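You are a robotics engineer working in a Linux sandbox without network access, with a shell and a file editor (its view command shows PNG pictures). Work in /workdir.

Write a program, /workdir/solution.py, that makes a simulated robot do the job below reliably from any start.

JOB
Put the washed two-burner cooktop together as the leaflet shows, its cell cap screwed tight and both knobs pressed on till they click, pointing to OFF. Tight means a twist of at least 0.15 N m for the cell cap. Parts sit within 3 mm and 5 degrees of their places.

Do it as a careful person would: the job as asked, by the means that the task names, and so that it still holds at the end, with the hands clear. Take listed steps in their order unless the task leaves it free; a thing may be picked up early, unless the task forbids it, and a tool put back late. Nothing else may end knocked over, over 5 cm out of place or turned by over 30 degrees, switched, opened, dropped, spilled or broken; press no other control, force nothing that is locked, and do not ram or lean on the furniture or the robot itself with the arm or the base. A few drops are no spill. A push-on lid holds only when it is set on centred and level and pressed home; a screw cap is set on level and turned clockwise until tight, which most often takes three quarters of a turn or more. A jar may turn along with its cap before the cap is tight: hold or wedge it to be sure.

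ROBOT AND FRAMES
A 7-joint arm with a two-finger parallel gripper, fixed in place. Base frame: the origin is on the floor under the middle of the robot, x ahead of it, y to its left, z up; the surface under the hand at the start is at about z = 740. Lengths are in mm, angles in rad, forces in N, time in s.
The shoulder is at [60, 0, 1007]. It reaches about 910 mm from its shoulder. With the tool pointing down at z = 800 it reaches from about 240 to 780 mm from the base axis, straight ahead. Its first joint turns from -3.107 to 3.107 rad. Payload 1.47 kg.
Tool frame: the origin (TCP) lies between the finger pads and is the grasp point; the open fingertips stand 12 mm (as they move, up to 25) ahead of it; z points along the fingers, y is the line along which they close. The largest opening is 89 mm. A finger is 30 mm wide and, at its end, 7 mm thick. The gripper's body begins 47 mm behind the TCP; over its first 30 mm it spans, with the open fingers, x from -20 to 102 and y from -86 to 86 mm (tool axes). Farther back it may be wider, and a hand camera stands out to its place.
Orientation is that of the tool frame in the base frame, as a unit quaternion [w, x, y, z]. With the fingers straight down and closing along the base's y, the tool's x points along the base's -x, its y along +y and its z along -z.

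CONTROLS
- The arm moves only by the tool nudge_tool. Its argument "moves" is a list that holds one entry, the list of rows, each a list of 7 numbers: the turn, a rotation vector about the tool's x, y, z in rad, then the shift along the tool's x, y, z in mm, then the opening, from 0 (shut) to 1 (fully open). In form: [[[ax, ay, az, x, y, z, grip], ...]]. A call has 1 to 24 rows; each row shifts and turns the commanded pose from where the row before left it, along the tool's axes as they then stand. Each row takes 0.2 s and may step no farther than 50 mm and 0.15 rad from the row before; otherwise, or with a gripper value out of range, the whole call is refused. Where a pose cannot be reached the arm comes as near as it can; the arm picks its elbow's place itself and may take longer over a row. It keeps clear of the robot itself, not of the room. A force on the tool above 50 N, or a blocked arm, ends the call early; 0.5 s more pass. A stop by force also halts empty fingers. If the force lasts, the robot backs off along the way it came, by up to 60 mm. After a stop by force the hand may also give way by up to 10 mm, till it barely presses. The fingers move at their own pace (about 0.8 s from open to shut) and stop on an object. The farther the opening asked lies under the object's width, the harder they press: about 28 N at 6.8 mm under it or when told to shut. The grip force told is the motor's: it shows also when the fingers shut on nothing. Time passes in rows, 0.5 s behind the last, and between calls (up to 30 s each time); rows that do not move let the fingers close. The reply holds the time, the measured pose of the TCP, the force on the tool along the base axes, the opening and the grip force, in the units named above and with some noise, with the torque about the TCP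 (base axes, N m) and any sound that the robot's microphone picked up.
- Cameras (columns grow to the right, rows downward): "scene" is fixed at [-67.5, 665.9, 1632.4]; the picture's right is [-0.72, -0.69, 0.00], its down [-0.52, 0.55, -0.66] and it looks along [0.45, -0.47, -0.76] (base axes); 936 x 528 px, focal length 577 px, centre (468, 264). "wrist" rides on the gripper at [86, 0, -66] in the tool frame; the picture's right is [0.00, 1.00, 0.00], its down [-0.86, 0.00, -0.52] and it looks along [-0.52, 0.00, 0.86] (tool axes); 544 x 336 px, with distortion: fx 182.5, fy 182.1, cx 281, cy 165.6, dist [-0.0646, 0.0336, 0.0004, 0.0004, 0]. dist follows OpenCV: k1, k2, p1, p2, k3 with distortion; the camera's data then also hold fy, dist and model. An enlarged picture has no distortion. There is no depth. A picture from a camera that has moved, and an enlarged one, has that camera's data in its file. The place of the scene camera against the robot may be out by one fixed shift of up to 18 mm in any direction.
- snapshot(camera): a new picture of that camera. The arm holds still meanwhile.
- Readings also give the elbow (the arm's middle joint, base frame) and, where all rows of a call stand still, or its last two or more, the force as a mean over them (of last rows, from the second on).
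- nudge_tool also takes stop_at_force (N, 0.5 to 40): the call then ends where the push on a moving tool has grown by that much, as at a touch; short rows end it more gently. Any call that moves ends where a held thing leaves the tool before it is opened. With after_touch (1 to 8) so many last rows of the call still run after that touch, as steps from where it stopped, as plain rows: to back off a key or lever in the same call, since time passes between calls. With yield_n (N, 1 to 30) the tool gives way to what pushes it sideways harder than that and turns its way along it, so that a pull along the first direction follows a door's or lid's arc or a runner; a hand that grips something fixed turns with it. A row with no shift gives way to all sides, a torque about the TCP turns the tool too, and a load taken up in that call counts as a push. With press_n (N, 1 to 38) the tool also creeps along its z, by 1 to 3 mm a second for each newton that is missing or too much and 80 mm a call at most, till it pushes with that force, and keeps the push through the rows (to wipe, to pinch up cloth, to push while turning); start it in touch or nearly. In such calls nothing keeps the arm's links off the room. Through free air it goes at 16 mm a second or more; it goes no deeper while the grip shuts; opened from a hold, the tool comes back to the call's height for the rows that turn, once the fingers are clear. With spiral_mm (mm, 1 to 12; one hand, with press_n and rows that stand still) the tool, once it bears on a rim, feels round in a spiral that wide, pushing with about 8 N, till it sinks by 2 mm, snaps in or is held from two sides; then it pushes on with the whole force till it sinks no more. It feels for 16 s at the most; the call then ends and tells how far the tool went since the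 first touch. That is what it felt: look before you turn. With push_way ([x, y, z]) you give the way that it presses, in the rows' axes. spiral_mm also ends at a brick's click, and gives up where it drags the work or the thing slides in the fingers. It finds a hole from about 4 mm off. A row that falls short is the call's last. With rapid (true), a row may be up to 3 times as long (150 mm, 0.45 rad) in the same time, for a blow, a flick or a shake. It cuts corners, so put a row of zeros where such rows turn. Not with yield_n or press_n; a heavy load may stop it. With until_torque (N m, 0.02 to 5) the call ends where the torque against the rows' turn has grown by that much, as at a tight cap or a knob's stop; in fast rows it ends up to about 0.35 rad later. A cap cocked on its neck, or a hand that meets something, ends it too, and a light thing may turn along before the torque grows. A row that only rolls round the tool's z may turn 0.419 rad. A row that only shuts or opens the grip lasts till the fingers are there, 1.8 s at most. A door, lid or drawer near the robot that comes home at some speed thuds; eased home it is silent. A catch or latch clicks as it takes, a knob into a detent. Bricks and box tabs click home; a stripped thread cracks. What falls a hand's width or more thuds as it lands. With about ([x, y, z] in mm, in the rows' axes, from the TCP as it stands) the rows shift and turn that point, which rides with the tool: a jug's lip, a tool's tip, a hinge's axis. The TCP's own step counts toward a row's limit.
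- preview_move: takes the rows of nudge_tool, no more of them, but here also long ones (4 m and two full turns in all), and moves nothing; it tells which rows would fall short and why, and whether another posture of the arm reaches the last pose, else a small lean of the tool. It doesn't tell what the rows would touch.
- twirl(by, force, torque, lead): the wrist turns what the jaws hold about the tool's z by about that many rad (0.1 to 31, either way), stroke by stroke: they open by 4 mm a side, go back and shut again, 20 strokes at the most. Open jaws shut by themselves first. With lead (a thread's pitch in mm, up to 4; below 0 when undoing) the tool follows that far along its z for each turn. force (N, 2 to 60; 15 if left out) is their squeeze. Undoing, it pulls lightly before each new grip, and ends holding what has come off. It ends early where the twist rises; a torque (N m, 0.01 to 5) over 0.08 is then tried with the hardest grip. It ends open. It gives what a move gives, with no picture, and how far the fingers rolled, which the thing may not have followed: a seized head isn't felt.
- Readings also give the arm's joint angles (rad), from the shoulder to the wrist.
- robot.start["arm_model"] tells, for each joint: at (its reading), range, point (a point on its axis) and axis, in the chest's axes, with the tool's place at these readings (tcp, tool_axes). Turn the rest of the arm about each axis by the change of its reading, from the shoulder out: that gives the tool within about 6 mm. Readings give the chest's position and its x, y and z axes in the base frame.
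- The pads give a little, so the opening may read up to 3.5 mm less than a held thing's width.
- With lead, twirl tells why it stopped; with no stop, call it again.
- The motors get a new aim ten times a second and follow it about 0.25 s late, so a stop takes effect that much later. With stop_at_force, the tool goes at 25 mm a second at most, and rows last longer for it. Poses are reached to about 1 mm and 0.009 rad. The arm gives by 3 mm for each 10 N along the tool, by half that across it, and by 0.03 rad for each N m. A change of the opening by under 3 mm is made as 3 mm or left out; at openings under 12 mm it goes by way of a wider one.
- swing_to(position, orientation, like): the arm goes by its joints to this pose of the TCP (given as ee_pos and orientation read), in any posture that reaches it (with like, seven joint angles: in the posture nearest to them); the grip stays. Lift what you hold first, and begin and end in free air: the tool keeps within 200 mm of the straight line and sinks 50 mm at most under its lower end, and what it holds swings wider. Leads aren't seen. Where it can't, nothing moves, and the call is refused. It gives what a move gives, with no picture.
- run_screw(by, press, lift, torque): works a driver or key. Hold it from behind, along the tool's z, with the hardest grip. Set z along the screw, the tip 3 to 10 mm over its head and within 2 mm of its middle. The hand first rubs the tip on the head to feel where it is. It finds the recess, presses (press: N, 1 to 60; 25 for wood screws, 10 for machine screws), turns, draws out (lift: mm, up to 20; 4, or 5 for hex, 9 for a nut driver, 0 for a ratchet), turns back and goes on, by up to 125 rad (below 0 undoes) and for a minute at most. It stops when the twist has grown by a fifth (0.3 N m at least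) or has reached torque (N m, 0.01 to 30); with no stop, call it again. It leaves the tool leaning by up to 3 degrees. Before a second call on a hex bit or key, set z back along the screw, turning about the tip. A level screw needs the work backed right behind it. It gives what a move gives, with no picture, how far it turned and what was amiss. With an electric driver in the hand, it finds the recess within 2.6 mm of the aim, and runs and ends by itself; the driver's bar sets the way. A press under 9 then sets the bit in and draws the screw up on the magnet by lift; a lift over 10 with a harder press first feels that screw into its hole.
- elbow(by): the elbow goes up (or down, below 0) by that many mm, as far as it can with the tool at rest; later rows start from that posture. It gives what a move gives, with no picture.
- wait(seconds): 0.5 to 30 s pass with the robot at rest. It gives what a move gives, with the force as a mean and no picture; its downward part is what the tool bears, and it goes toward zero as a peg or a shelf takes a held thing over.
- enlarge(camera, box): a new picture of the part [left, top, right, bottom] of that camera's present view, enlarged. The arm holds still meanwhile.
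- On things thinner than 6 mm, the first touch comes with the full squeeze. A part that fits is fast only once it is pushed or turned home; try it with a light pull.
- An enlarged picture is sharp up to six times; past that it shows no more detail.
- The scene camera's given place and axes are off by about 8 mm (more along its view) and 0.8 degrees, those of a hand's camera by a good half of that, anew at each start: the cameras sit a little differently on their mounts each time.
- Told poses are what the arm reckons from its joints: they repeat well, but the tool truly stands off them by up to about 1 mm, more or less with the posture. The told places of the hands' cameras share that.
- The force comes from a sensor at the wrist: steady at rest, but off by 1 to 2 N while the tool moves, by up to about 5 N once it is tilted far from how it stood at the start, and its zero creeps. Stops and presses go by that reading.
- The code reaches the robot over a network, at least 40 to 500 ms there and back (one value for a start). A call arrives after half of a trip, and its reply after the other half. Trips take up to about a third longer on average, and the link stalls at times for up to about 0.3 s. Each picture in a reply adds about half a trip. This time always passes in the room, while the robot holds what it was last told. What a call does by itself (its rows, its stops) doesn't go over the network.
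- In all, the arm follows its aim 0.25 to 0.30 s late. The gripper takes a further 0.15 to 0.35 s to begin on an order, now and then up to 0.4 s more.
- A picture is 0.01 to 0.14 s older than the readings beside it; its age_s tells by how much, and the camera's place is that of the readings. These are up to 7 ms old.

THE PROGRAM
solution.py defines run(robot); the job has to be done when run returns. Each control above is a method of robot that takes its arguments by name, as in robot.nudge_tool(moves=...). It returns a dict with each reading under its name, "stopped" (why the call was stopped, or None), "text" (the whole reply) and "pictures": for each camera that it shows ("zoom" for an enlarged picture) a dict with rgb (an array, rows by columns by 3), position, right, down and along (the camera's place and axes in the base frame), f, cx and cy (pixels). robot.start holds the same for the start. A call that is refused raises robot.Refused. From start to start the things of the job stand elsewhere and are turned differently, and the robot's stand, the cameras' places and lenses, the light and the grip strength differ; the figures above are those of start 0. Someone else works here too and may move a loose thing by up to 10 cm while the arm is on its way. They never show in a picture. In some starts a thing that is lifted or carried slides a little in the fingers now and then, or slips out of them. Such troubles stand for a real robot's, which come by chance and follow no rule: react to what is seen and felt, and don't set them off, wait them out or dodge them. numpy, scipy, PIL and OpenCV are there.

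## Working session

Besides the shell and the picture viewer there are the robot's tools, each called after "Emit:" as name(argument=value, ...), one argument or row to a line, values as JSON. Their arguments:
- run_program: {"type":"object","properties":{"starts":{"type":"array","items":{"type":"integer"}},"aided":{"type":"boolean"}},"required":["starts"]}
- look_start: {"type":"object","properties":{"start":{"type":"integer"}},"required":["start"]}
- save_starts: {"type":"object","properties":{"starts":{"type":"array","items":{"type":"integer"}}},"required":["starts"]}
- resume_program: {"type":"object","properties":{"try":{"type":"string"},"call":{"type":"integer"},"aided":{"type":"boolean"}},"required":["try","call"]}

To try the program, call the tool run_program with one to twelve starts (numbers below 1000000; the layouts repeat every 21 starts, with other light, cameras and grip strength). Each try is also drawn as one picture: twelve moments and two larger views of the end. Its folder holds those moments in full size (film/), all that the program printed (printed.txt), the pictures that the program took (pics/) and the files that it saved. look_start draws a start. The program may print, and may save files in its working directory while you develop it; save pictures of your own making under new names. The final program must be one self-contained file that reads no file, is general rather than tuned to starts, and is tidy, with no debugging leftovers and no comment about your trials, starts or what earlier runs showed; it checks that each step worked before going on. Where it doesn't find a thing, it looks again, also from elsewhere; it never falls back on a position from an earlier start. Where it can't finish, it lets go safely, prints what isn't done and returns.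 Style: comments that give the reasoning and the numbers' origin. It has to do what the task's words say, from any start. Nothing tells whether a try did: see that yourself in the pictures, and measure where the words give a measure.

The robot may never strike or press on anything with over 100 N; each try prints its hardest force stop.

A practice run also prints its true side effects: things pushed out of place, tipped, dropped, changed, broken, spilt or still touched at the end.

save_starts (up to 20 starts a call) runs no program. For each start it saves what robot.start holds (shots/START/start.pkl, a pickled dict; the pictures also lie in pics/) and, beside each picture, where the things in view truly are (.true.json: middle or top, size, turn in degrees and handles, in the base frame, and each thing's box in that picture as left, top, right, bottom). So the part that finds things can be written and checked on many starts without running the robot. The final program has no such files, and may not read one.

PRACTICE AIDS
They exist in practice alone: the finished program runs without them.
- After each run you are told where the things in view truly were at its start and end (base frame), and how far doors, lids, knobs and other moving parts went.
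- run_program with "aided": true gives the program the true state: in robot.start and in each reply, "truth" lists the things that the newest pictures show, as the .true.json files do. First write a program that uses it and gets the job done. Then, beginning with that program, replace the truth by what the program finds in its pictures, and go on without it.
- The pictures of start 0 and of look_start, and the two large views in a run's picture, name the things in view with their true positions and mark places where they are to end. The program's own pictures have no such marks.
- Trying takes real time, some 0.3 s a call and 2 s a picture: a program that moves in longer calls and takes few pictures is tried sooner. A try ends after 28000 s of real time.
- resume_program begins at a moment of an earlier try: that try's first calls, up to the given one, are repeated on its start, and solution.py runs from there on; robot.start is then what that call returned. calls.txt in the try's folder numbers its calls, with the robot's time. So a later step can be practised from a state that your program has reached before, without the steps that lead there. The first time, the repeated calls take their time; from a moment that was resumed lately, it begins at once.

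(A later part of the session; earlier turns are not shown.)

```bash
cd /workdir && cat src/f_job.py
```

```text
# --------------------------------------------------------------------- job

class Fitting:
    """How a part is held and seated.

    width: between the pads. tip: the fingertips' height over its foot.
    gap: room for each finger on the way down. seat: its foot's height over
    the deck when home. entry: how far above that it first meets its seat.
    """

    def __init__(self, width, tip, gap, seat, entry):
        self.width, self.tip, self.gap, self.seat, self.entry = width, tip, gap, seat, entry


FITTINGS = {
    "cell": Fitting(26, 28, 12, -33, 42),
    "cap": Fitting(42, 3, 10, 5.7, 12),
    "drip ring": Fitting(51, 2.5, 8, 0, 18),
    "large cup": Fitting(56, 14, 9, 2, 16), "small cup": Fitting(44, 18, 9, 2, 16),
    "large ring": Fitting(60, 3, 9, 28, 6), "small ring": Fitting(48, 3, 9, 28, 6),
    "large cover": Fitting(58, 5.5, 9, 39, 6), "small cover": Fitting(46, 5.5, 9, 39, 6),
    "pot stand": Fitting(5, 46, 12, 0, 17),
    "knob": Fitting(14, 10.5, 10, 1.5, 12.5),
}
STEPS = [("cell", "holder"), ("cap", "holder"),
         ("drip ring", "large socket"), ("drip ring", "small socket"),
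         ("large cup", "large socket"), ("small cup", "small socket"),
         ("large ring", "large socket"), ("small ring", "small socket"),
         ("large cover", "large socket"), ("small cover", "small socket"),
         ("pot stand", "large socket"), ("pot stand", "small socket"),
         ("knob", "left spindle"), ("knob", "right spindle")]


class Grasp:
    """A way to hold a part: `held` is its pose in the tool frame.

    The fingers close level, and lean about their closing line. Leaning ones
    hold by their lower corner, which is set on the part's axis.
    """

    def __init__(self, width, tip, gap, yaw, lean=0.0, offset=0.0, final=True):
        self.width, self.opening, self.lean = width, width + 2 * gap, lean
        self.final = final  # False if it only serves to bring the part where it can be had better
        axes = pointing_down(yaw, lean)
        corner = np.array([-15 * np.sign(lean), 0, fingertip(width)])
        touch = corner * [min(abs(lean) / 0.3, 0.85), 1, 1]
        position = offset * heading(yaw) - (axes @ touch) * [1, 1, 0] + (tip - (axes @ corner)[2]) * Z
        self.held = np.linalg.inv(frame(position, axes))

    def tool(self, part_pose):
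        return part_pose @ np.linalg.inv(self.held)


def backed(tool, by=70.0):
    return tool @ frame(-by * Z)


def grasps_for(part):
    """Every grasp worth a thought, each with what it costs over the plain one."""
    fitting = FITTINGS[part.kind]
    plain = (fitting.width, fitting.tip, fitting.gap)
    if part.kind == "pot stand":  # by the middle of a prong
        return [(0, Grasp(*plain, k * np.pi / 2, 0, offset)) for k in range(4) for offset in (60, -60)]
    leans = np.arange(-5, 15) * 0.06
    yaws = bearing(at(part.pose)) - yaw_of(part.pose) + np.arange(-10, 11) * 0.25
    if part.kind != "knob":
        return [(0, Grasp(*plain, yaw, lean)) for yaw in yaws for lean in leans]
    # A knob is pressed on by its fin's faces, upright and with the pointer toward the camera.
    # Failing that it is first moved: by its fin's faces or ends, or by the low skirt.
    by_fin = [(14, 0), (14, np.pi), (34, np.pi / 2), (34, -np.pi / 2)]
    return ([(0, Grasp(*plain, 0))]
            + [(20, Grasp(width, fitting.tip, 9, yaw, lean, final=False)) for width, yaw in by_fin for lean in leans]
            + [(28, Grasp(38, 1.5, 9, yaw, lean, final=False)) for yaw in yaws for lean in leans])


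class Job(Scout):
    """Picks the parts up and seats them."""

    def __init__(self, robot):
        super().__init__(robot)
        self.vacated = []       # places on the table from which parts were taken
        self.last_place = None  # where the part in work went missing
        self.tried = []         # headings of the hand in the attempts at it so far

    def choose_grasp(self, part):
        """The most upright grasp that is in reach and leaves the hand room."""
        options = []
        for cost, grasp in grasps_for(part):
            tool = grasp.tool(part.pose)
            if within_reach(tool) and within_reach(backed(tool)):
                cost += 2 * sum(tool[:3, 0] @ tried > 0.9 for tried in self.tried)
                options.append([cost + 10 * abs(grasp.lean) + 0.3 * abs(polar(tool)[5]), None, grasp, tool])
        previews = 0
        while options and previews < 15:
            option = min(options, key=lambda option: option[0])
            _, room, grasp, tool = option
            if room is None:  # worked out only for the front runners
                points = hand_points(grasp.opening)
                option[1] = room = self.room.clearance(
                    np.vstack([carry(backed(tool, by), points) for by in (0, 20, 45, 70)]), [part])
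                option[0] += 0.6 * max(0, 12 - room) + 10 * max(0, 3 - room)
                continue
            previews += 1
            if self.arm.can_follow(sum(self.arm.route(backed(tool), 900), []), [tool]):
                self.report("grasp", part.kind, polar(tool), room, previews)
                return grasp
            options = [other for other in options if other is not option]
        raise Trouble(f"the {part.kind} is out of reach")

    def lose_track(self, part, fallen=False):
        self.room.parts.remove(part)
        self.last_place = at(part.pose).copy()
        if fallen:
            self.room.mislaid.add(part.kind)

    def pick(self, part):
        arm = self.arm
        grasp = self.choose_grasp(part)
        self.tried.append(grasp.tool(part.pose)[:3, 0])
        arm.opening = grasp.opening / MAX_OPENING
        self.travel(backed(grasp.tool(part.pose)))
        arm.rest()
        if not self.measure(part, 9):
            self.lose_track(part)
            raise Trouble(f"the {part.kind} is not where it was")
        tool = grasp.tool(part.pose)
        arm.move(backed(tool, 55))
        if not arm.move(tool, 5, stop_at_force=6) and arm.pose[2, 3] > tool[2, 3] + 2.5:
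            raise Trouble(f"the fingers met something on the way down to the {part.kind}")
        if not self.measure(part, 5):
            raise Trouble(f"the {part.kind} is not between the fingers")
        arm.settle(grasp.tool(part.pose), 1.0)
        arm.grip(0)
        self.report("shut", arm.width, arm.reply["grasp_force"], arm.force, arm.reply["elbow"])
        if abs(arm.width - grasp.width + 0.5) > 3.5:
            raise Trouble(f"the fingers shut to {arm.width:.0f} mm on the {part.kind}")
        # The fingers have centred it between them.
        planned, grasp.held = grasp.held, np.linalg.inv(arm.pose) @ part.pose
        grasp.held[1, 3] = planned[1, 3]
        self.load = part, grasp
        if not self.room.over_deck(at(part.pose)):
            self.vacated.append(part.pose)
        if not arm.move(shifted(arm.aim, 12 * Z), 6):
            raise Trouble(f"the {part.kind} did not come up freely")

    def holding(self):
        return abs(self.arm.width - self.load[1].width + 0.5) < 3.5

    def check_hold(self):
        """Measures how the part sits in the fingers. Between flat pads it can only slide along
        them and swing about the closing line."""
        part, grasp = self.load
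        if not self.holding():
            raise Trouble(f"the {part.kind} has left the fingers")
        view = self.look_at(self.arm.pose @ grasp.held, part.shape.radius + 12, part.shape.height)
        pose = view.tool @ grasp.held
        axes = view.tool[:3, :3].T
        spins = [axes[1], axes[2]] if part.shape.period else [axes[1]]
        fit = refine(view, part.shape, pose, axes, spins, reaches=(1.5, 1.0, 0.6, 0.35, 0.25, 0.25))
        for swing in (0, -0.08, 0.08, -0.16, 0.16, -0.3, 0.3):
            start = view.tool @ frame(15 * Z, turn(Y * swing)) @ frame(-15 * Z) @ grasp.held
            start = search(view, part.shape, [start], grid(12, 1.0, axes[::2]), 0.7)
            rival = refine(view, part.shape, start, axes, spins, reaches=(2, 1.5, 1.0, 0.6, 0.35, 0.25, 0.25))
            if rival.match > fit.match + 0.03:
                fit = rival
        held = np.linalg.inv(view.tool) @ fit.pose
        self.report("in hand", part.kind, at(held) - at(grasp.held), turn_of(held[:3, :3] @ grasp.held[:3, :3].T), fit.match, self.arm.width, view, fit)
        if fit.match > GOOD_MATCH:
            grasp.held = held

    def best_turn(self, seat):
        """The seat, turned as far as the part's symmetry lets it to suit the hand."""
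        part, grasp = self.load
        body = hand_points(grasp.opening)
        options = []
        for yaw in np.arange(0, 2 * np.pi - 0.01, part.shape.period or 0.2):
            pose = seat @ upright((0, 0, 0), yaw)
            tool = grasp.tool(pose)
            if within_reach(tool) and within_reach(backed(tool)):
                room = self.room.clearance(carry(tool, body[body[:, 2] < -20]), [part])
                options.append((abs(polar(tool)[5]) + 0.5 * max(0, 12 - room), pose))
        if not options:
            raise Trouble(f"the {part.kind} cannot be brought to its place as it is held")
        return min(options, key=lambda option: option[0])[1]

    def let_go(self, pose):
        part, grasp = self.load
        self.arm.grip(grasp.opening)
        part.pose, self.load = pose, None
        self.arm.move(pulled_in(backed(self.arm.aim)), 20)
        self.arm.rest()

    def set_down(self):
        """Stands the held part on a free place of the table, a knob with its pointer outward."""
        arm = self.arm
        part, grasp = self.load

        def merit(pose):
            others = [thing for thing in self.room.parts if thing is not part]
            room = min([apart(pose, thing.pose) - thing.shape.radius for thing in others] + [200])
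            return min(room - part.shape.radius, self.room.clearance(carry(pose, part.hull()), [part]), 50) \
                - abs(polar(pose)[1] - 500) / 8

        place = at(max(self.vacated, key=merit))
        turns = (0, 0.8, -0.8, 1.6, -1.6, 2.4, -2.4) if part.kind == "knob" else (0,)
        for yaw in bearing(place) + np.array(turns):
            pose = upright(place, yaw)
            if part.kind != "knob" or within_reach(grasp.tool(pose)):
                break
        pose = self.best_turn(pose)
        self.travel(grasp.tool(shifted(pose, 25 * Z)))
        arm.rest()
        self.check_hold()
        arm.move(grasp.tool(shifted(pose, 8 * Z)), 5, stop_at_force=5)
        arm.move(grasp.tool(shifted(pose, -3 * Z)), 1.5, stop_at_force=4)
        self.let_go(pose)

    def lower(self, seat, rest):
        """Lowers the held part into its seat, to `rest` mm above home; False if it won't go in."""
        arm = self.arm
        part, grasp = self.load
        entry = FITTINGS[part.kind].entry
        arm.rest()
        self.check_hold()
        goal = grasp.tool(seat)
        arm.move(shifted(goal, (entry + 2) * Z), 6, stop_at_force=8)
        arm.settle(shifted(goal, (entry + 2) * Z), 0.45)
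        self.report("above", at(arm.pose) - at(goal), arm.force)
        arm.move(shifted(arm.aim, (goal[2, 3] + rest - 3 - arm.aim[2, 3]) * Z), 1.5, stop_at_force=7)
        self.report("down", at(arm.pose) - at(goal), arm.force, arm.reply["stopped"])
        if not self.holding():
            raise Trouble(f"the {part.kind} has left the fingers")
        return arm.pose[2, 3] - goal[2, 3] < rest + 2.2

    def place(self, seat):
        arm = self.arm
        part, grasp = self.load
        fitting = FITTINGS[part.kind]
        seat = self.best_turn(seat)
        # The cell sinks below the fingers' reach, so it is let go on the way; a knob stops on its catch.
        rest = {"cell": 22, "knob": 7}.get(part.kind, 0)
        self.travel(grasp.tool(shifted(seat, (fitting.entry + 16) * Z)))
        clicks = arm.clicks
        for shift in [(0, 0), (0, 0), (1, 0), (-1, 0), (0, 1), (0, -1)]:
            if self.lower(shifted(seat, [*shift, 0]), rest):
                break
            arm.move(shifted(arm.aim, (grasp.tool(seat)[2, 3] + fitting.entry + 12 - arm.aim[2, 3]) * Z), 8)
        else:
            raise Trouble(f"the {part.kind} does not go into its seat")
        if part.kind == "knob":
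            self.press(grasp.tool(seat), clicks)
        self.let_go(seat)
        if part.kind == "cap":
            self.check_seat(part, seat)
            self.screw(part)
            part.pose = seat = shifted(seat, -fitting.seat * Z)
        self.check_seat(part, seat)
        part.fitted, part.seat = True, seat

    def check_seat(self, part, seat):
        """The job allows 3 mm and 5 degrees; the pictures are good to 0.5 mm and 1 degree."""
        if not self.measure(part, 6, above=FITTINGS["cell"].entry if part.kind == "cell" else -1.0):
            self.lose_track(part, fallen=True)
            raise Trouble(f"the {part.kind} is not to be seen on its seat")
        twist = abs(wrap(yaw_of(part.pose) - yaw_of(seat), part.shape.period)) if part.shape.period else 0.0
        if apart(part.pose, seat) > 2.4 or twist > np.radians(4):
            raise Trouble(f"the {part.kind} sits {apart(part.pose, seat):.1f} mm and {np.degrees(twist):.0f} degrees off")

    def press(self, home, clicks):
        """Presses a knob on till it clicks. The arm gives 3 mm for each 10 N, so it is aimed past home."""
        arm = self.arm
        for force in (22, 30, 38):
            arm.move(shifted(arm.aim, (home[2, 3] - 0.4 * force - 4 - arm.aim[2, 3]) * Z), 1.0, stop_at_force=force)
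            self.report("press", force, at(arm.pose) - at(home), arm.force, arm.clicks - clicks, str(arm.reply["stopped"])[:30])
            if arm.clicks > clicks:
                return
        raise Trouble("the knob did not click")

    def screw(self, cap):
        """Takes the cap anew, upright, and turns it down its 3 mm thread to twice the twist that counts as tight."""
        arm = self.arm
        grasp = Grasp(42, 6, 8, bearing(at(cap.pose)) - yaw_of(cap.pose))
        tool = grasp.tool(cap.pose)
        arm.move(backed(tool, 30))
        arm.move(tool, 5, stop_at_force=6)
        reply = arm.note(self.robot.twirl(by=20, force=25, torque=0.3, lead=3))
        self.report("twirl", reply["fingers rolled"], reply["stopped"], at(arm.pose) - at(tool))
        arm.grip(grasp.opening)
        arm.move(backed(tool), 20)
        arm.rest()

    def recover(self):
        """After trouble: sets down what is still held, and draws the hand back."""
        arm = self.arm
        arm.rest()
        if self.load and self.holding():
            arm.move(shifted(arm.aim, 25 * Z), 8)
            self.set_down()
            return
        if self.load:
            part, grasp = self.load
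            part.pose, self.load = arm.pose @ grasp.held, None
            self.lose_track(part, fallen=True)
        if arm.opening == 0:
            arm.grip(arm.width + 15)
        arm.move(pulled_in(backed(arm.aim)), 20)

    def install(self, kind, fixture):
        yaw = yaw_of(self.room.cooktop) + (np.pi / 4 if kind == "pot stand" else 0)
        seat = upright(at(self.room.fixtures[fixture].pose) + FITTINGS[kind].seat * Z, yaw)
        self.tried = []
        for attempts_left in range(6, -1, -1):
            part = min(self.find(kind, self.last_place), key=lambda p: apart(p.pose, seat))
            try:
                self.pick(part)
                if not self.load[1].final:
                    self.set_down()
                    self.pick(part)
                self.place(seat)
                self.last_place = None
                self.room.mislaid.discard(kind)
                return part
            except Trouble as trouble:
                self.report("TROUBLE", trouble, self.arm.reply["text"].split("\n")[-1:], at(self.arm.pose), self.arm.width)
                if not attempts_left:
                    raise
                self.recover()

    def inspect(self, part):
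        """Looks once more at a part that was seated earlier; False if it has left its place."""
        self.arm.opening = 1.0
        distance = 70 + part.shape.radius
        axes = pointing_down(bearing(at(part.seat)), 0.3)
        self.travel(pulled_in(frame(at(part.seat) + part.shape.height * Z - distance * axes[:, 2], axes)))
        self.arm.rest()
        try:
            self.check_seat(part, part.seat)
        except Trouble as trouble:
            self.report("TROUBLE", trouble)
            part.fitted = False
        return part.fitted

    def withdraw(self):
        """Lets go of anything that is still held, where it can stand, and lifts the hand clear."""
        arm = self.arm
        try:
            if self.load:
                self.recover()
        except (Trouble, self.robot.Refused):
            if self.load:
                arm.move(shifted(arm.aim, -150 * Z), 4, stop_at_force=5)
                self.let_go(arm.pose @ self.load[1].held)
        arm.move(pulled_in(shifted(arm.aim, max(0.0, 1050 - arm.aim[2, 3]) * Z)))


def run(robot):
    job = Job(robot)
    done = {}
    try:
        job.find_cooktop()
        job.calibrate()
        job.survey()
        for step in STEPS:
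            done[step] = job.install(*step)
        for step in STEPS:
            if step[0].split()[-1] in ("cap", "cover", "stand", "knob") and not job.inspect(done[step]):
                del done[step]
                done[step] = job.install(*step)
        print("The cooktop is put together.")
    except (Trouble, robot.Refused) as trouble:
        left = ", ".join(f"{kind} on the {fixture}" for kind, fixture in STEPS if (kind, fixture) not in done)
        print(f"Stopped: {trouble}. Not done: {left or 'the last check'}.")
    job.withdraw()
```

```bash
cd /workdir && cat dev/t_debug.py dev/sum.py dev/views.py dev/remeasure.py dev/build.sh; python3 dev/sum.py 013 | cut -c1-260
```

```text
import pickle, time as _time, traceback
np.set_printoptions(precision=2, suppress=True, linewidth=200)
_log = open('log.txt', 'w'); _views = []
def _report(self, *things):
    words = []
    view = [t for t in things if isinstance(t, View)]; fit = [t for t in things if isinstance(t, Fit)]
    for t in things:
        if isinstance(t, (View, Fit)): continue
        words.append(f"{t:.2f}" if isinstance(t, float) else str(t).replace('\n', ' | '))
    if view:
        v = view[0]; n = len(_views)
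        _views.append(dict(tag=things[0], kind=things[1], rgb=v.rgb, f=v.focal, centre=v.centre, told=v.told, camera=v.camera, tool=v.tool, blinds=v.blinds, pose=fit[0].pose if fit else None))
        pickle.dump(_views[-1], open(f'v{n:03d}.pkl', 'wb'))
        words.append(f"[v{n}]")
    _log.write(f"{self.arm.reply['time_s']:.0f}s " + ' '.join(words) + '\n'); _log.flush()
Scout.report = _report
_run = run
def run(robot):
    t = _time.time()
    try:
        _run(robot)
    except Exception:
        _log.write(traceback.format_exc()); print(traceback.format_exc()[-600:])
    _log.write(f'real {_time.time()-t:.0f} cpu {_time.process_time():.0f}\n'); _log.flush()
import sys,glob,re
for d in sorted(glob.glob('/workdir/runs/'+sys.argv[1]+'*')):
    print('==',d.split('/')[-1])
    L=open(d+'/log.txt').read().split('\n'); ms={}
    for l in L:
        w=l.split(' ')
        if len(w)<2: continue
        if w[1] in('calibration','TROUBLE','twirl','press','NOTE') or w[0]=='real' or 'Error' in l: print(l[:260])
        m=re.match(r'\d+s (measure|in hand) ([a-z ]+) \[.*\] (\d\.\d\d)',l)
        if m:
            ms.setdefault(m.group(2),[]).append(float(m.group(3)))
            if m.group(1)=='in hand':
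                a=re.findall(r'\[([^\]]*)\]',l); p=[float(x) for x in a[0].split()]; r=[float(x) for x in a[1].split()]
                if max(map(abs,p))>1.2 or max(map(abs,r))>0.025: print(l[:200])
        if w[1]=='grasp' and (float(w[-2])<6 or int(w[-1])>1): print(l)
    print('min match',{k:min(v) for k,v in ms.items()}, 'scans',sum(' scan ' in l for l in L),'downs',sum(' down ' in l for l in L))
import sys,pickle,glob
exec(''.join(open(f).read() for f in sorted(glob.glob('/workdir/src/[a-z]_*.py'))))
from PIL import Image, ImageDraw
np.set_printoptions(precision=2,suppress=True,linewidth=200)
def rundir(r): return sorted(glob.glob('/workdir/runs/'+r+'*'))[0]
def load(r,n):
    d=pickle.load(open(f'{rundir(r)}/v{n:03d}.pkl','rb')); t=d['told']
    v=View(dict(rgb=d['rgb'],f=d['f'],cx=d['centre'][0]+.5,cy=d['centre'][1]+.5,position=at(t),right=t[:3,0],down=t[:3,1],along=t[:3,2]),d['blinds'])
    v.camera=d['camera']; v.tool=d['tool']; return v,d
def draw(v,kind,pose,text='',gamma=0.7):
    im=(255*(v.rgb/255.)**gamma).astype(np.uint8)
    if pose is not None and kind in SHAPES:
        for u in v.project(v.edges(SHAPES[kind],pose)[0]): im[int(round(u[1])),int(round(u[0]))]=(255,0,0)
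    im=Image.fromarray(im); ImageDraw.Draw(im).text((2,2),text,fill=(255,255,0)); return im
def mont(ims,cols=3):
    M=Image.new('RGB',(544*cols,334*((len(ims)+cols-1)//cols)))
    for i,im in enumerate(ims): M.paste(im,((i%cols)*544,(i//cols)*334))
    M.save('/tmp/m.png')
if __name__=='__main__':
    ns=[]
    for a in sys.argv[3:]:
        lo,_,hi=a.partition('-'); ns+=range(int(lo),int(hi or lo)+1)
    ims=[]
    for n in ns:
        v,d=load(sys.argv[1],n); ims.append(draw(v,d['kind'],d['pose'],f"{n} {d['tag']} {d['kind']}"))
    mont(ims,int(sys.argv[2]))
exec(open('/workdir/dev/views.py').read().split("if __name__")[0])
import time
rng=np.random.default_rng(0); T={}; t0=time.time()
for r in sys.argv[1:]:
    for f in sorted(glob.glob(rundir(r)+'/v*.pkl')):
        v,d=load(r,int(f[-7:-4]))
        if d['tag']=='measure':
            k=d['kind']; ab=42 if k=='cell' and d['pose'][2,3]>760 else -1
            P=shifted(d['pose'],3*heading(rng.uniform(0,6.3)))@upright((0,0,0),rng.uniform(-.01,.01))
            fit=fit_standing(v,k,P,9,above=ab); e=at(fit.pose)-at(d['pose'])
            T.setdefault(k,[]).append((fit.match,e[2],np.hypot(e[0],e[1])))
            if fit.match<0.55 or np.hypot(e[0],e[1])>1.2: print(r,f[-7:-4],k,round(fit.match,2),e)
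for k,x in T.items(): x=np.array(x); print(k,len(x),x.min(0),np.median(x,0),x.max(0))
print(time.time()-t0)
#!/bin/bash
# build.sh [extra dev files appended]
cd /workdir; cat src/[a-z]_*.py "$@" > solution.py; python3 -c "import ast;ast.parse(open('/workdir/solution.py').read())"
== 013_start1
48s calibration [-1.04  4.97  2.32  0.07  0.69 -0.68] [514.9    0.3  814.87] 0.07 11 0.10 0.89 [-0.63  0.47  0.95] [ 86.37   0.06 -65.99]
212s twirl 11.89 the twist at the wrist rose to the torque asked for [ 0.27  0.49 -4.93]
296s TROUBLE the arm was stopped on its way (stopped in row 6: the held thing left the tool; the commanded pose is now the measured one) ['stopped in row 6: the held thing left the tool; the commanded pose is now the measured one'] [324.7   8.3 886.2] 42.90
317s TROUBLE the arm was stopped on its way (stopped in row 7: the held thing left the tool; the commanded pose is now the measured one) ['stopped in row 7: the held thing left the tool; the commanded pose is now the measured one'] [337.   -7.3 882.5] 12.30
real 513 cpu 29
min match {'cell': 0.76, 'cap': 0.71, 'drip ring': 0.62, 'large cup': 0.76} scans 19 downs 4
== 013_start11
50s calibration [-1.27 -1.97 -5.28 -0.17  0.29 -0.82] [515.02   0.29 815.08] 0.03 11 0.10 0.82 [0.25 0.79 0.76] [ 86.42   0.   -66.18]
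104s TROUBLE the cell is not between the fingers ['chest axes: [[1.0, 0.0, 0.0], [0.0, 1.0, 0.0], [0.0, 0.0, 1.0]]'] [286.8 662.3 794.6] 50.00
111s TROUBLE the cell is not where it was ['chest axes: [[1.0, 0.0, 0.0], [0.0, 1.0, 0.0], [0.0, 0.0, 1.0]]'] [287.  661.7 864.4] 50.00
242s twirl 11.85 the twist at the wrist rose to the torque asked for [ 0.2  -0.22 -6.28]
626s press 22 [0.6  0.09 0.13] [-0.8 -0.9 -0.6] 1 stopped in row 14: the force o
667s press 22 [ 0.52 -0.1  -0.08] [ 1.7 -0.5 -3. ] 1 stopped in row 14: the force o
real 1070 cpu 34
min match {'cell': 0.07, 'cap': 0.73, 'drip ring': 0.64, 'large cup': 0.73, 'small cup': 0.73, 'large ring': 0.83, 'small ring': 0.85, 'large cover': 0.79, 'small cover': 0.69, 'pot stand': 0.59, 'knob': 0.69} scans 10 downs 14
== 013_start12
51s calibration [-0.98 -1.68  1.95 -0.28 -0.59 -0.62] [515.19   0.18 815.14] 0.08 11 0.12 1.32 [0.77 0.6  0.96] [ 86.41   0.02 -66.14]
118s in hand cell [0.14 0.24 3.21] [-0.   -0.01  0.  ] 0.81 25.50 [v11]
220s twirl 11.85 the twist at the wrist rose to the torque asked for [ 0.11  0.4  -5.15]
571s in hand pot stand [5.6  0.02 6.4 ] [ 0.   0.1 -0. ] 0.63 4.90 [v56]
614s in hand knob [0.02 0.07 1.89] [-0.   -0.02  0.01] 0.76 14.30 [v60]
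625s press 22 [ 0.08  0.19 -0.8 ] [-2.  -0.2  0.2] 1 stopped in row 16: the force o
654s in hand knob [-1.27  0.11  0.77] [ 0.   -0.02 -0.  ] 0.77 14.30 [v64]
681s in hand knob [ 2.22 -0.08 13.79] [ 0.    0.01 -0.  ] 0.71 14.30 [v67]
693s press 22 [-1.23  0.29 -2.28] [-2.3  0.7 -0.7] 1 stopped in row 16: the force o
real 1102 cpu 34
min match {'cell': 0.81, 'cap': 0.73, 'drip ring': 0.63, 'large cup': 0.75, 'small cup': 0.75, 'large ring': 0.85, 'small ring': 0.88, 'large cover': 0.85, 'small cover': 0.8, 'pot stand': 0.53, 'knob': 0.71} scans 9 downs 14
== 013_start13
52s calibration [-4.78  2.95  2.05 -0.97 -0.05 -0.04] [515.01   0.2  815.73] 0.03 11 0.12 1.34 [0.88 0.23 0.46] [ 86.5    0.03 -66.54]
227s twirl 11.83 the twist at the wrist rose to the torque asked for [ 0.02  0.23 -5.76]
647s press 22 [-0.02 -0.02 -1.21] [ 0.9 -0.6 -2.5] 1 stopped in row 14: the force o
691s press 22 [ 0.57  0.23 -0.2 ] [ 1.2 -1.1 -3.2] 1 stopped in row 14: the force o
real 1220 cpu 35
min match {'cell': 0.77, 'cap': 0.73, 'drip ring': 0.64, 'large cup': 0.79, 'small cup': 0.77, 'large ring': 0.88, 'small ring': 0.85, 'large cover': 0.81, 'small cover': 0.75, 'pot stand': 0.61, 'knob': 0.71} scans 9 downs 14
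== 013_start14
54s calibration [-0.53  1.37  3.61  0.58  0.37  0.21] [515.55   0.18 815.7 ] 0.02 11 0.10 1.00 [0.5  0.48 0.53] [ 86.4   -0.14 -66.25]
234s twirl 11.87 the twist at the wrist rose to the torque asked for [ 0.37  0.05 -6.79]
689s press 22 [ 0.42  0.21 -0.52] [ 2.3 -0.1 -2.8] 1 stopped in row 14: the force o
732s in hand knob [-1.05 -0.12  1.54] [ 0.   -0.03 -0.  ] 0.72 14.50 [v67]
776s press 22 [ 0.27 -0.03 -0.67] [-0.3 -1.4 -1.7] 1 stopped in row 14: the force o
real 1333 cpu 37
min match {'cell': 0.82, 'cap': 0.7, 'drip ring': 0.61, 'large cup': 0.75, 'small cup': 0.7, 'large ring': 0.85, 'small ring': 0.84, 'large cover': 0.81, 'small cover': 0.78, 'pot stand': 0.58, 'knob': 0.72} scans 9 downs 14
== 013_start2
47s calibration [-1.96  1.49 -2.68  0.23 -0.63 -0.95] [514.75  -0.06 814.9 ] 0.08 11 0.11 0.95 [0.91 0.57 1.02] [ 86.31   0.   -66.01]
215s twirl 11.83 the twist at the wrist rose to the torque asked for [ 0.24  0.07 -4.99]
358s TROUBLE the large ring is not between the fingers ['chest axes: [[1.0, 0.0, 0.0], [0.0, 1.0, 0.0], [0.0, 0.0, 1.0]]'] [309.2 220.5 762.8] 77.60
364s TROUBLE the large ring is not where it was ['chest axes: [[1.0, 0.0, 0.0], [0.0, 1.0, 0.0], [0.0, 0.0, 1.0]]'] [309.  220.3 832.8] 77.60
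587s press 22 [ 0.43  0.34 -0.1 ] [-0.9 -0.5 -1.7] 1 stopped in row 14: the force o
667s press 22 [ 0.05  0.14 -0.57] [ 0.1  0.4 -0.4] 1 stopped in row 14: the force o
real 1078 cpu 41
min match {'cell': 0.77, 'cap': 0.65, 'drip ring': 0.62, 'large cup': 0.65, 'small cup': 0.71, 'large ring': 0.08, 'small ring': 0.8, 'large cover': 0.73, 'small cover': 0.72, 'pot stand': 0.55, 'knob': 0.67} scans 10 downs 14
== 013_start4
47s calibration [-3.03 -0.61 -4.36 -0.46  0.12  0.17] [515.11  -0.01 814.83] 0.08 11 0.14 0.80 [-1.24  0.18  0.99] [ 86.47   0.08 -66.16]
156s TROUBLE the cell does not go into its seat ['chest axes: [[1.0, 0.0, 0.0], [0.0, 1.0, 0.0], [0.0, 0.0, 1.0]]'] [610.4  -0.6 891.4] 25.50
297s twirl 11.85 the twist at the wrist rose to the torque asked for [ 0.2   0.34 -5.88]
315s TROUBLE the drip ring is not between the fingers ['chest axes: [[1.0, 0.0, 0.0], [0.0, 1.0, 0.0], [0.0, 0.0, 1.0]]'] [746.5 415.  767.7] 66.80
321s TROUBLE the drip ring is not where it was ['chest axes: [[1.0, 0.0, 0.0], [0.0, 1.0, 0.0], [0.0, 0.0, 1.0]]'] [713.3 413.  830.2] 66.80
366s TROUBLE the drip ring is not to be seen on its seat ['chest axes: [[1.0, 0.0, 0.0], [0.0, 1.0, 0.0], [0.0, 0.0, 1.0]]'] [517.3 145.2 909.9] 67.20
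376s TROUBLE the drip ring is not where it was ['chest axes: [[1.0, 0.0, 0.0], [0.0, 1.0, 0.0], [0.0, 0.0, 1.0]]'] [532.4 151.5 911.7] 66.80
386s TROUBLE the drip ring is not where it was ['chest axes: [[1.0, 0.0, 0.0], [0.0, 1.0, 0.0], [0.0, 0.0, 1.0]]'] [531.2 151.8 911.5] 66.80
405s TROUBLE the drip ring is not where it was ['chest axes: [[1.0, 0.0, 0.0], [0.0, 1.0, 0.0], [0.0, 0.0, 1.0]]'] [531.7 152.3 911.1] 66.80
423s TROUBLE the drip ring is not where it was ['chest axes: [[1.0, 0.0, 0.0], [0.0, 1.0, 0.0], [0.0, 0.0, 1.0]]'] [531.3 152.1 910.5] 66.80
real 579 cpu 30
min match {'cell': 0.8, 'cap': 0.76, 'drip ring': 0.09} scans 15 downs 9
== 013_start5
47s calibration [ 1.96  3.35 -1.21 -0.41  0.15 -0.23] [514.53 -99.25 814.83] 0.11 11 0.10 1.02 [0.87 0.65 1.35] [ 86.4    0.02 -65.77]
218s twirl 11.85 the twist at the wrist rose to the torque asked for [ 1.12  0.15 -5.57]
587s press 22 [ 0.38  0.07 -0.46] [ 3.9 -0.1 -4. ] 1 stopped in row 15: the force o
621s press 22 [ 0.32  0.02 -0.56] [ 2.4 -0.7 -1.3] 1 stopped in row 15: the force o
real 1085 cpu 33
min match {'cell': 0.81, 'cap': 0.62, 'drip ring': 0.62, 'large cup': 0.72, 'small cup': 0.76, 'large ring': 0.81, 'small ring': 0.83, 'large cover': 0.79, 'small cover': 0.79, 'pot stand': 0.52, 'knob': 0.67} scans 9 downs 14
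== 013_start6
55s calibration [ 1.29 -1.21  7.87 -0.23 -0.67 -0.34] [565.55  -0.14 815.19] -0.01 11 0.15 0.98 [-0.6   0.51  0.44] [ 86.36   0.06 -66.36]
122s TROUBLE the arm was stopped on its way (stopped in row 14: the held thing left the tool; the commanded pose is now the measured one) ['stopped in row 14: the held thing left the tool; the commanded pose is now the measured one'] [663.5 298.7 888.4] 0.00
real 252 cpu 25
min match {'cell': 0.8} scans 18 downs 0
== 013_start7
50s calibration [-5.64 -0.52 -1.15 -0.21  0.97  0.18] [514.9    0.16 815.17] 0.07 11 0.14 0.97 [0.99 0.53 1.22] [ 86.53   0.05 -65.97]
226s twirl 11.83 the twist at the wrist rose to the torque asked for [ 0.28 -0.2  -4.84]
282s TROUBLE the drip ring is not between the fingers ['chest axes: [[1.0, 0.0, 0.0001], [0.0, 1.0, -0.0001], [-0.0001, 0.0001, 1.0]]'] [ 698.8 -438.1  771.3] 68.00
289s TROUBLE the drip ring is not where it was ['chest axes: [[1.0, 0.0, 0.0], [0.0, 1.0, 0.0], [0.0, 0.0, 1.0]]'] [ 685.  -420.5  835.2] 67.30
580s TROUBLE the pot stand has left the fingers ['chest axes: [[1.0, 0.0, 0.0001], [0.0, 1.0, 0.0], [-0.0001, 0.0, 1.0]]'] [ 574.6 -195.4  924.9] 12.90
real 938 cpu 39
min match {'cell': 0.74, 'cap': 0.69, 'drip ring': 0.07, 'large cup': 0.68, 'small cup': 0.74, 'large ring': 0.81, 'small ring': 0.83, 'large cover': 0.73, 'small cover': 0.68, 'pot stand': 0.58} scans 19 downs 11
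== 013_start8
51s calibration [ 2.2  -1.85 -6.91  0.31  1.11 -0.51] [515.56  -0.27 815.04] -0.06 11 0.10 1.11 [0.54 0.64 1.54] [ 86.41  -0.09 -65.43]
220s twirl 11.85 the twist at the wrist rose to the torque asked for [ 0.77  0.81 -5.93]
260s TROUBLE the drip ring is not to be seen on its seat ['chest axes: [[1.0, 0.0, 0.0], [0.0, 1.0, 0.0], [0.0, 0.0, 1.0]]'] [503.8 140.6 905.7] 67.20
339s TROUBLE the drip ring does not go into its seat ['chest axes: [[1.0, 0.0, 0.0], [0.0, 1.0, 0.0], [0.0, 0.0, 1.0]]'] [537.9 149.8 874.9] 49.20
428s TROUBLE the drip ring does not go into its seat ['chest axes: [[1.0, 0.0, 0.0], [0.0, 1.0, 0.0], [0.0, 0.0, 1.0]]'] [531.7 149.1 871.8] 49.20
463s TROUBLE the arm was stopped on its way (stopped in row 11: the held thing left the tool; the commanded pose is now the measured one) ['stopped in row 11: the held thing left the tool; the commanded pose is now the measured one'] [349.2 507.7 862.4] 0.00
504s TROUBLE the drip ring is not where it was ['chest axes: [[1.0, 0.0, 0.0], [0.0, 1.0, 0.0], [0.0, 0.0, 1.0]]'] [530.4 151.2 911.1] 66.70
533s TROUBLE the drip ring is not where it was ['chest axes: [[1.0, 0.0, 0.0], [0.0, 1.0, 0.0], [0.0, 0.0, 1.0]]'] [532.4 150.7 910.6] 66.70
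563s TROUBLE the drip ring is not where it was ['chest axes: [[1.0, 0.0, 0.0], [0.0, 1.0, 0.0], [0.0, 0.0, 1.0]]'] [531.2 151.3 909.9] 66.70
real 809 cpu 39
min match {'cell': 0.75, 'cap': 0.73, 'drip ring': 0.33} scans 22 downs 15
== 013_start9
48s calibration [-2.01 -5.68 -0.12  0.7  -0.53 -0.1 ] [514.88 100.23 814.93] 0.06 11 0.10 0.71 [-0.41 -1.02  0.77] [ 86.46  -0.07 -66.44]
140s TROUBLE the arm was stopped on its way (stopped in row 12: the held thing left the tool; the commanded pose is now the measured one) ['stopped in row 12: the held thing left the tool; the commanded pose is now the measured one'] [ 594.5 -273.3  861.6] 0.0
236s twirl 11.89 the twist at the wrist rose to the torque asked for [ 0.68  0.48 -5.46]
276s TROUBLE the drip ring is not to be seen on its seat ['chest axes: [[1.0, 0.0, 0.0], [0.0, 1.0, 0.0], [0.0, 0.0, 1.0]]'] [511.9 242.2 909.8] 67.70
362s TROUBLE the drip ring does not go into its seat ['chest axes: [[1.0, 0.0, 0.0], [0.0, 1.0, 0.0], [0.0, 0.0, 1.0]]'] [534.4 251.4 873.6] 49.60
real 592 cpu 24
min match {'cell': 0.78, 'cap': 0.78, 'drip ring': 0.4} scans 10 downs 9
```

```bash
cd /workdir && for r in 1 6 7; do echo "=== $r"; grep -n -B6 -A14 "TROUBLE the arm\|left the fingers" runs/013_start$r/log.txt | cut -c1-230 | head -70; cat runs/013_start$r/printed.txt | tail -8 | cut -c1-400; done
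```

```text
=== 1
44-277s down [ 0.19  0.03 -0.35] [-0.5 -0.9  3.9] None
45-282s measure drip ring [ 530.3  -149.56  814.02] 0.40 [ 0.3   0.13 -0.86] 0.62 [v25]
46-282s grasp large cup [  0.02 255.55 777.79  -0.    -0.18   0.  ] 14.02 1
47-287s measure large cup [310.5    5.55 739.76] 0.00 [ 0.01 -0.33 -0.12] 0.83 [v26]
48-291s measure large cup [310.25   5.46 740.03] 0.00 [-0.25 -0.09  0.27] 0.76 [v27]
49-293s shut 56.10 28.10 [0.2 0.3 0.9] [-0.1, -10.0, 1297.9]
50:296s TROUBLE the arm was stopped on its way (stopped in row 6: the held thing left the tool; the commanded pose is now the measured one) ['stopped in row 6: the held thing left the tool; the commanded pose is now the measured o
51-302s scan - [320.34   7.95 847.92] 0 0.75 [('large cup', array([316., -15.]), 0.7), ('small cup', array([293., -90.]), 0.65), ('large ring', array([253.,  94.]), 0.6), ('small ring', array([ 303., -195.]), 0.61), ('large cover'
52-302s grasp large cup [ -0.06 256.   775.45   0.    -0.     0.5 ] 7.58 1
53-308s measure large cup [315.18 -14.82 739.64] 0.00 [-0.39  0.06 -0.23] 0.84 [v29]
54-312s measure large cup [315.16 -14.75 740.01] 0.00 [-0.02  0.07  0.36] 0.81 [v30]
55-314s shut 55.50 27.90 [-0.1 -0.3  0.4] [29.0, -24.0, 1302.0]
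56:317s TROUBLE the arm was stopped on its way (stopped in row 7: the held thing left the tool; the commanded pose is now the measured one) ['stopped in row 7: the held thing left the tool; the commanded pose is now the measured o
57-324s scan - [336.89  -7.48 848.11] 0 0.75 [('large cup', array([313., -57.]), 0.66), ('large ring', array([253.,  94.]), 0.57), ('small ring', array([ 303., -195.]), 0.64), ('large cover', array([311., -60.]), 0.47), ('small co
58-330s scan - [336.89  -7.48 848.11] 2.70 0.75 [('large cup', array([313., -57.]), 0.62), ('small cup', array([ 273., -128.]), 0.6), ('large ring', array([253.,  94.]), 0.69), ('small ring', array([ 303., -195.]), 0.65), ('large 
59-334s scan - [336.89  -7.48 848.11] 1.40 0.60 [('large cup', array([313., -57.]), 0.66), ('small cup', array([ 273., -128.]), 0.64), ('large ring', array([252.,  94.]), 0.65), ('large cover', array([313., -65.]), 0.64), ('small 
60-341s scan - [336.89  -7.48 848.11] -1.40 1.00 [('small cup', array([ 273., -129.]), 0.56), ('large ring', array([253.,  93.]), 0.74), ('small ring', array([ 303., -195.]), 0.66), ('large cover', array([313., -58.]), 0.75), ('la
61-350s scan - [ 330.    0. 1007.] 2.70 1.00 [('large cup', array([312., -57.]), 0.57), ('small cup', array([ 273., -128.]), 0.52), ('large ring', array([252.,  94.]), 0.72), ('small ring', array([ 302., -195.]), 0.68), ('large co
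62-354s scan - [ 312.4   212.59 1007.  ] 2.70 1.00 [('large cup', array([312., -57.]), 0.53), ('small cup', array([ 273., -128.]), 0.49), ('large ring', array([252.,  93.]), 0.76), ('small ring', array([ 302., -195.]), 0.66), ('la
63-357s scan - [ 236.58  531.43 1007.  ] 2.70 1.00 [('small cover', array([246., 238.]), 0.74)] [159.8, 196.0, 1207.0] [v37]
64-359s scan - [ 521.99  525.9  1007.  ] 2.70 1.00 [('pot stand', array([375., 439.]), 0.57)] [172.9, 231.0, 1157.1] [v38]
65-361s scan - [ 691.86  345.19 1007.  ] 2.70 1.00 [] [173.9, 226.8, 1162.1] [v39]
66-real 513 cpu 29
Stopped: row 1 steps farther than a row can; nothing moved. Not done: large cup on the large socket, small cup on the small socket, large ring on the large socket, small ring on the small socket, large cover on the large socket, small cover on the small socket, pot stand on the large socket, pot stand on the small socket, knob on the left spindle, knob on the right spindle.
=== 6
10-96s scan - [ 312.4  -212.59 1007.  ] 0.00 1.00 [('cap', array([332., -62.]), 0.43), ('large cup', array([335., -64.]), 0.66), ('small ring', array([ 352., -162.]), 0.67), ('large cover', array([338., -58.]), 0.71), ('large cove
11-96s survey [('pot stand', array([ 386.8, -451.2])), ('pot stand', array([391.3, 430.1])), ('drip ring', array([669.5, 468.3])), ('drip ring', array([ 697.7, -490.3])), ('large cup', array([335.5, -64.9])), ('large ring', array(
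12-96s grasp cell [  0.99 751.65 795.32  -0.    -0.18  -0.  ] 29.44 1
13-109s measure cell [468.01 625.86 740.21] 0.00 [-0.48  0.16  0.02] 0.81 [v9]
14-114s measure cell [467.99 626.03 740.5 ] 0.00 [-0.02  0.17  0.29] 0.80 [v10]
15-117s shut 25.90 27.40 [ 0.  -0.5 -0.3] [222.0, 237.0, 1087.1]
16:122s TROUBLE the arm was stopped on its way (stopped in row 14: the held thing left the tool; the commanded pose is now the measured one) ['stopped in row 14: the held thing left the tool; the commanded pose is now the measured
17-129s scan - [660.   297.03 832.87] 0 0.75 [('drip ring', array([669., 469.]), 0.59)] [133.0, 38.1, 1292.9] [v11]
18-137s scan - [660.   297.03 832.87] 2.70 0.75 [] [307.1, 78.0, 1153.0] [v12]
19-142s scan - [660.   297.03 832.87] 1.40 0.60 [('drip ring', array([670., 466.]), 0.43)] [286.0, 48.8, 1193.9] [v13]
20-150s scan - [660.   297.03 832.87] -1.40 1.00 [('drip ring', array([668., 470.]), 0.53), ('large cup', array([337., -63.]), 0.41), ('small cup', array([309.,  49.]), 0.43), ('large ring', array([354., 155.]), 0.69), ('large cov
21-160s scan - [ 330.    0. 1007.] 2.70 1.00 [('cap', array([310.,  49.]), 0.46), ('large cup', array([337., -65.]), 0.57), ('small cup', array([309.,  48.]), 0.61), ('large ring', array([356., 154.]), 0.7), ('small ring', array([
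22-164s scan - [ 312.4   212.59 1007.  ] 2.70 1.00 [('cap', array([309.,  45.]), 0.45), ('large cup', array([337., -63.]), 0.51), ('small cup', array([309.,  49.]), 0.48), ('large ring', array([356., 155.]), 0.72), ('small ring', 
23-167s scan - [ 236.58  531.43 1007.  ] 2.70 1.00 [('cap', array([354., 273.]), 0.49), ('large ring', array([355., 156.]), 0.63), ('small cover', array([355., 273.]), 0.68), ('small cover', array([352., 161.]), 0.43)] [161.1, 193
24-170s scan - [ 521.99  525.9  1007.  ] 2.70 1.00 [('knob', array([397., 616.]), 0.57)] [173.1, 234.1, 1153.0] [v18]
25-172s scan - [ 691.86  345.19 1007.  ] 2.70 1.00 [('knob', array([397., 617.]), 0.55)] [174.2, 234.1, 1151.0] [v19]
26-real 252 cpu 25
Stopped: row 1 steps farther than a row can; nothing moved. Not done: cell on the holder, cap on the holder, drip ring on the large socket, drip ring on the small socket, large cup on the large socket, small cup on the small socket, large ring on the large socket, small ring on the small socket, large cover on the large socket, small cover on the small socket, pot stand on the large socket, pot st
=== 7
108-554s down [ 0.    0.11 -0.08] [-0.2  0.  -1.5] stopped in row 18: the force on the tool changed by as much as was asked; the commanded pose now lies on the row's line, as far along as the tool got
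109-559s measure pot stand [529.26 150.03 815.33] 0.78 [-0.55 -0.14  0.16] 0.58 [v57]
110-559s grasp pot stand [ -0.99 559.15 810.8    0.    -0.     0.39] 60.00 1
111-566s measure pot stand [ 317.61 -434.01  740.15] -0.60 [ 0.37 -0.31 -0.02] 0.68 [v58]
112-570s measure pot stand [ 317.67 -434.04  740.34] -0.60 [ 0.06 -0.03  0.19] 0.65 [v59]
113-573s shut 4.90 26.10 [ 0.2 -0.3 -0.3] [263.0, -89.0, 1206.0]
114:580s TROUBLE the pot stand has left the fingers ['chest axes: [[1.0, 0.0, 0.0001], [0.0, 1.0, 0.0], [-0.0001, 0.0, 1.0]]'] [ 574.6 -195.4  924.9] 12.90
115-588s scan - [ 533.17 -152.93  854.28] 0 1.00 [] [-95.0, -135.0, 1223.1] [v60]
116-595s scan - [ 533.17 -152.93  854.28] 2.70 1.00 [('pot stand', array([529., 150.]), 0.52)] [262.0, -155.1, 1160.8] [v61]
117-600s scan - [ 533.17 -152.93  854.28] 1.40 0.60 [] [42.0, -271.1, 1128.1] [v62]
118-608s scan - [ 533.17 -152.93  854.28] -1.40 1.00 [('knob', array([ 538., -349.]), 0.53)] [108.0, -9.0, 1301.1] [v63]
119-618s scan - [ 330.    0. 1007.] 2.70 1.00 [('pot stand', array([529., 150.]), 0.55)] [124.0, 9.1, 1297.8] [v64]
120-622s scan - [ 312.4   212.59 1007.  ] 2.70 1.00 [('pot stand', array([529., 151.]), 0.46), ('pot stand', array([529., 151.]), 0.46)] [140.0, 114.9, 1269.0] [v65]
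121-626s scan - [ 236.58  531.43 1007.  ] 2.70 1.00 [] [124.9, 213.1, 1204.1] [v66]
122-628s scan - [ 521.99  525.9  1007.  ] 2.70 1.00 [] [166.0, 233.0, 1160.2] [v67]
123-629s scan - [ 691.86  345.19 1007.  ] 2.70 1.00 [('pot stand', array([527., 152.]), 0.49)] [171.9, 233.9, 1153.4] [v68]
124-real 938 cpu 39
Stopped: row 1 steps farther than a row can; nothing moved. Not done: pot stand on the small socket, knob on the left spindle, knob on the right spindle.
```

```bash
cd /workdir && ls runs/013_start1 | grep -v pkl | head; tail -30 runs/013_start6/calls.txt | cut -c1-200; grep -c . runs/013_start6/calls.txt; ls runs
```

```text
calls.txt
film
film.png
log.txt
pics
printed.txt
solution.py
59 114.3 s enlarge
60 115.8 s nudge_tool
61 117.4 s nudge_tool
62 118.7 s nudge_tool
63 122.4 s nudge_tool
64 123.7 s wait
65 125.1 s nudge_tool
66 127.1 s nudge_tool
67 129.1 s nudge_tool
68 129.3 s enlarge
69 137.1 s nudge_tool
70 137.4 s enlarge
71 141.9 s nudge_tool
72 142.2 s enlarge
73 149.0 s nudge_tool
74 150.0 s nudge_tool
75 150.3 s enlarge
76 157.1 s nudge_tool
77 159.5 s nudge_tool
78 159.8 s enlarge
79 163.6 s nudge_tool
80 163.9 s enlarge
81 167.4 s nudge_tool
82 167.8 s enlarge
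83 170.0 s nudge_tool
84 170.2 s enlarge
85 172.2 s nudge_tool
86 172.5 s enlarge
87 174.5 s nudge_tool
88 175.9 s nudge_tool
88
001_start0
004_start0
005_start0
006_start0
007_start0
008_start0
009_start0
010_start2
010_start5
011_start0
012_start10
012_start14
012_start3
012_start5
013_start1
013_start11
013_start12
013_start13
013_start14
013_start2
013_start4
013_start5
013_start6
013_start7
013_start8
013_start9
```

```bash
cd /workdir && ls runs/013_start7/film runs/013_start7/pics | head -40; ls runs/013_start7/pics | tail -20; sed -n '318,345p' runs/013_start7/calls.txt | tr '\n' ';'; grep -n -B3 -A6 "TROUBLE the arm" runs/013_start9/log.txt runs/013_start8/log.txt | cut -c1-250
```

```text
runs/013_start7/film:
00_0s.png
01_27s.png
02_50s.png
03_77s.png
04_106s.png
05_138s.png
06_164s.png
07_267s.png
08_334s.png
09_414s.png
10_514s.png
11_632s.png

runs/013_start7/pics:
000_scene.json
000_scene.png
000_wrist.json
000_wrist.png
003_zoom.json
003_zoom.png
007_zoom.json
007_zoom.png
008_zoom.json
008_zoom.png
011_zoom.json
011_zoom.png
015_zoom.json
015_zoom.png
019_zoom.json
019_zoom.png
023_zoom.json
023_zoom.png
024_zoom.json
024_zoom.png
028_zoom.json
028_zoom.png
033_zoom.json
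033_zoom.png
037_zoom.json
349_zoom.json
349_zoom.png
360_zoom.json
360_zoom.png
362_zoom.json
362_zoom.png
364_zoom.json
364_zoom.png
368_zoom.json
368_zoom.png
371_zoom.json
371_zoom.png
373_zoom.json
373_zoom.png
375_zoom.json
375_zoom.png
377_zoom.json
377_zoom.png
379_zoom.json
379_zoom.png
318 588.0 s nudge_tool;319 588.2 s enlarge;320 595.3 s nudge_tool;321 595.5 s enlarge;322 599.9 s nudge_tool;323 600.1 s enlarge;324 606.6 s nudge_tool;325 607.5 s nudge_tool;326 607.7 s enlarge;327 614.6 s nudge_tool;328 617.9 s nudge_tool;329 618.1 s enlarge;330 622.0 s nudge_tool;331 622.1 s enlarge;332 625.7 s nudge_tool;333 625.9 s enlarge;334 627.6 s nudge_tool;335 627.8 s enlarge;336 629.1 s nudge_tool;337 629.3 s enlarge;338 631.2 s nudge_tool;339 632.3 s nudge_tool;runs/013_start9/log.txt-21-129s measure cap [ 395.29 -539.62  739.54] 0.00 [-0.42 -0.27 -0.39] 0.87 [v13]
runs/013_start9/log.txt-22-133s measure cap [ 395.11 -539.54  739.55] 0.00 [-0.18  0.08  0.01] 0.89 [v14]
runs/013_start9/log.txt-23-136s shut 42.00 27.60 [0.  0.  0.4] [253.1, -170.0, 1156.9]
runs/013_start9/log.txt:24:140s TROUBLE the arm was stopped on its way (stopped in row 12: the held thing left the tool; the commanded pose is now the measured one) ['stopped in row 12: the held thing left the tool; the commanded pose is now the meas
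runs/013_start9/log.txt-25-147s scan - [ 594.98 -273.56  835.05] 0 0.75 [('cap', array([ 567., -342.]), 0.79), ('small cover', array([ 568., -343.]), 0.6)] [67.0, -26.0, 1303.2] [v15]
runs/013_start9/log.txt-26-147s grasp cap [ -0.59 611.49 766.58   0.    -0.     0.25] 51.46 1
runs/013_start9/log.txt-27-152s measure cap [ 566.91 -341.65  739.43] 0.00 [ 0.04  0.41 -0.49] 0.89 [v16]
runs/013_start9/log.txt-28-157s measure cap [ 566.69 -342.06  739.66] 0.00 [-0.22 -0.42  0.23] 0.86 [v17]
runs/013_start9/log.txt-29-160s shut 41.70 28.00 [-0.1 -0.1  0.5] [285.9, -81.8, 1182.8]
runs/013_start9/log.txt-30-166s in hand cap [ 0.06 -0.1  -0.18] [0. 0. 0.] 0.81 41.70 [v18]
--
runs/013_start8/log.txt-88-452s measure drip ring [210.24 598.12 738.73] 2.13 [ 1.09  0.98 -0.49] 0.59 [v40]
runs/013_start8/log.txt-89-456s measure drip ring [210.07 597.96 739.33] 2.13 [-0.17 -0.16  0.61] 0.63 [v41]
runs/013_start8/log.txt-90-459s shut 49.20 27.40 [ 0.2 -0.6  6.9] [183.3, 213.1, 1175.1]
runs/013_start8/log.txt:91:463s TROUBLE the arm was stopped on its way (stopped in row 11: the held thing left the tool; the commanded pose is now the measured one) ['stopped in row 11: the held thing left the tool; the commanded pose is now the meas
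runs/013_start8/log.txt-92-469s scan - [348.92 507.26 835.63] 0 1.00 [('small cover', array([524., 629.]), 0.42), ('pot stand', array([379., 439.]), 0.5)] [-13.0, -22.1, 1295.0] [v42]
runs/013_start8/log.txt-93-476s scan - [348.92 507.26 835.63] 2.70 1.00 [('drip ring', array([300., 549.]), 0.41), ('small cover', array([313., 237.]), 0.58), ('knob', array([520., 628.]), 0.42)] [206.9, 162.0, 1209.0] [v43]
runs/013_start8/log.txt-94-481s scan - [348.92 507.26 835.63] 1.40 0.60 [('drip ring', array([302., 545.]), 0.4), ('knob', array([526., 632.]), 0.64)] [189.0, 107.0, 1253.1] [v44]
runs/013_start8/log.txt-95-488s scan - [348.92 507.26 835.63] -1.40 1.00 [('drip ring', array([297., 545.]), 0.44), ('small cup', array([290.,  75.]), 0.4), ('large ring', array([223., 157.]), 0.62), ('small cover', array([285.,  55.]), 0.49)] [97.9,
runs/013_start8/log.txt-96-496s scan - [ 330.    0. 1007.] 2.70 1.00 [('large cup', array([306., -20.]), 0.52), ('small cup', array([291.,  74.]), 0.55), ('large ring', array([226., 157.]), 0.59), ('small ring', array([ 282., -127.]), 0.6), ('large c
runs/013_start8/log.txt-97-496s grasp drip ring [  0.31 493.28 840.97   0.    -0.    -0.  ] 6.74 1
```

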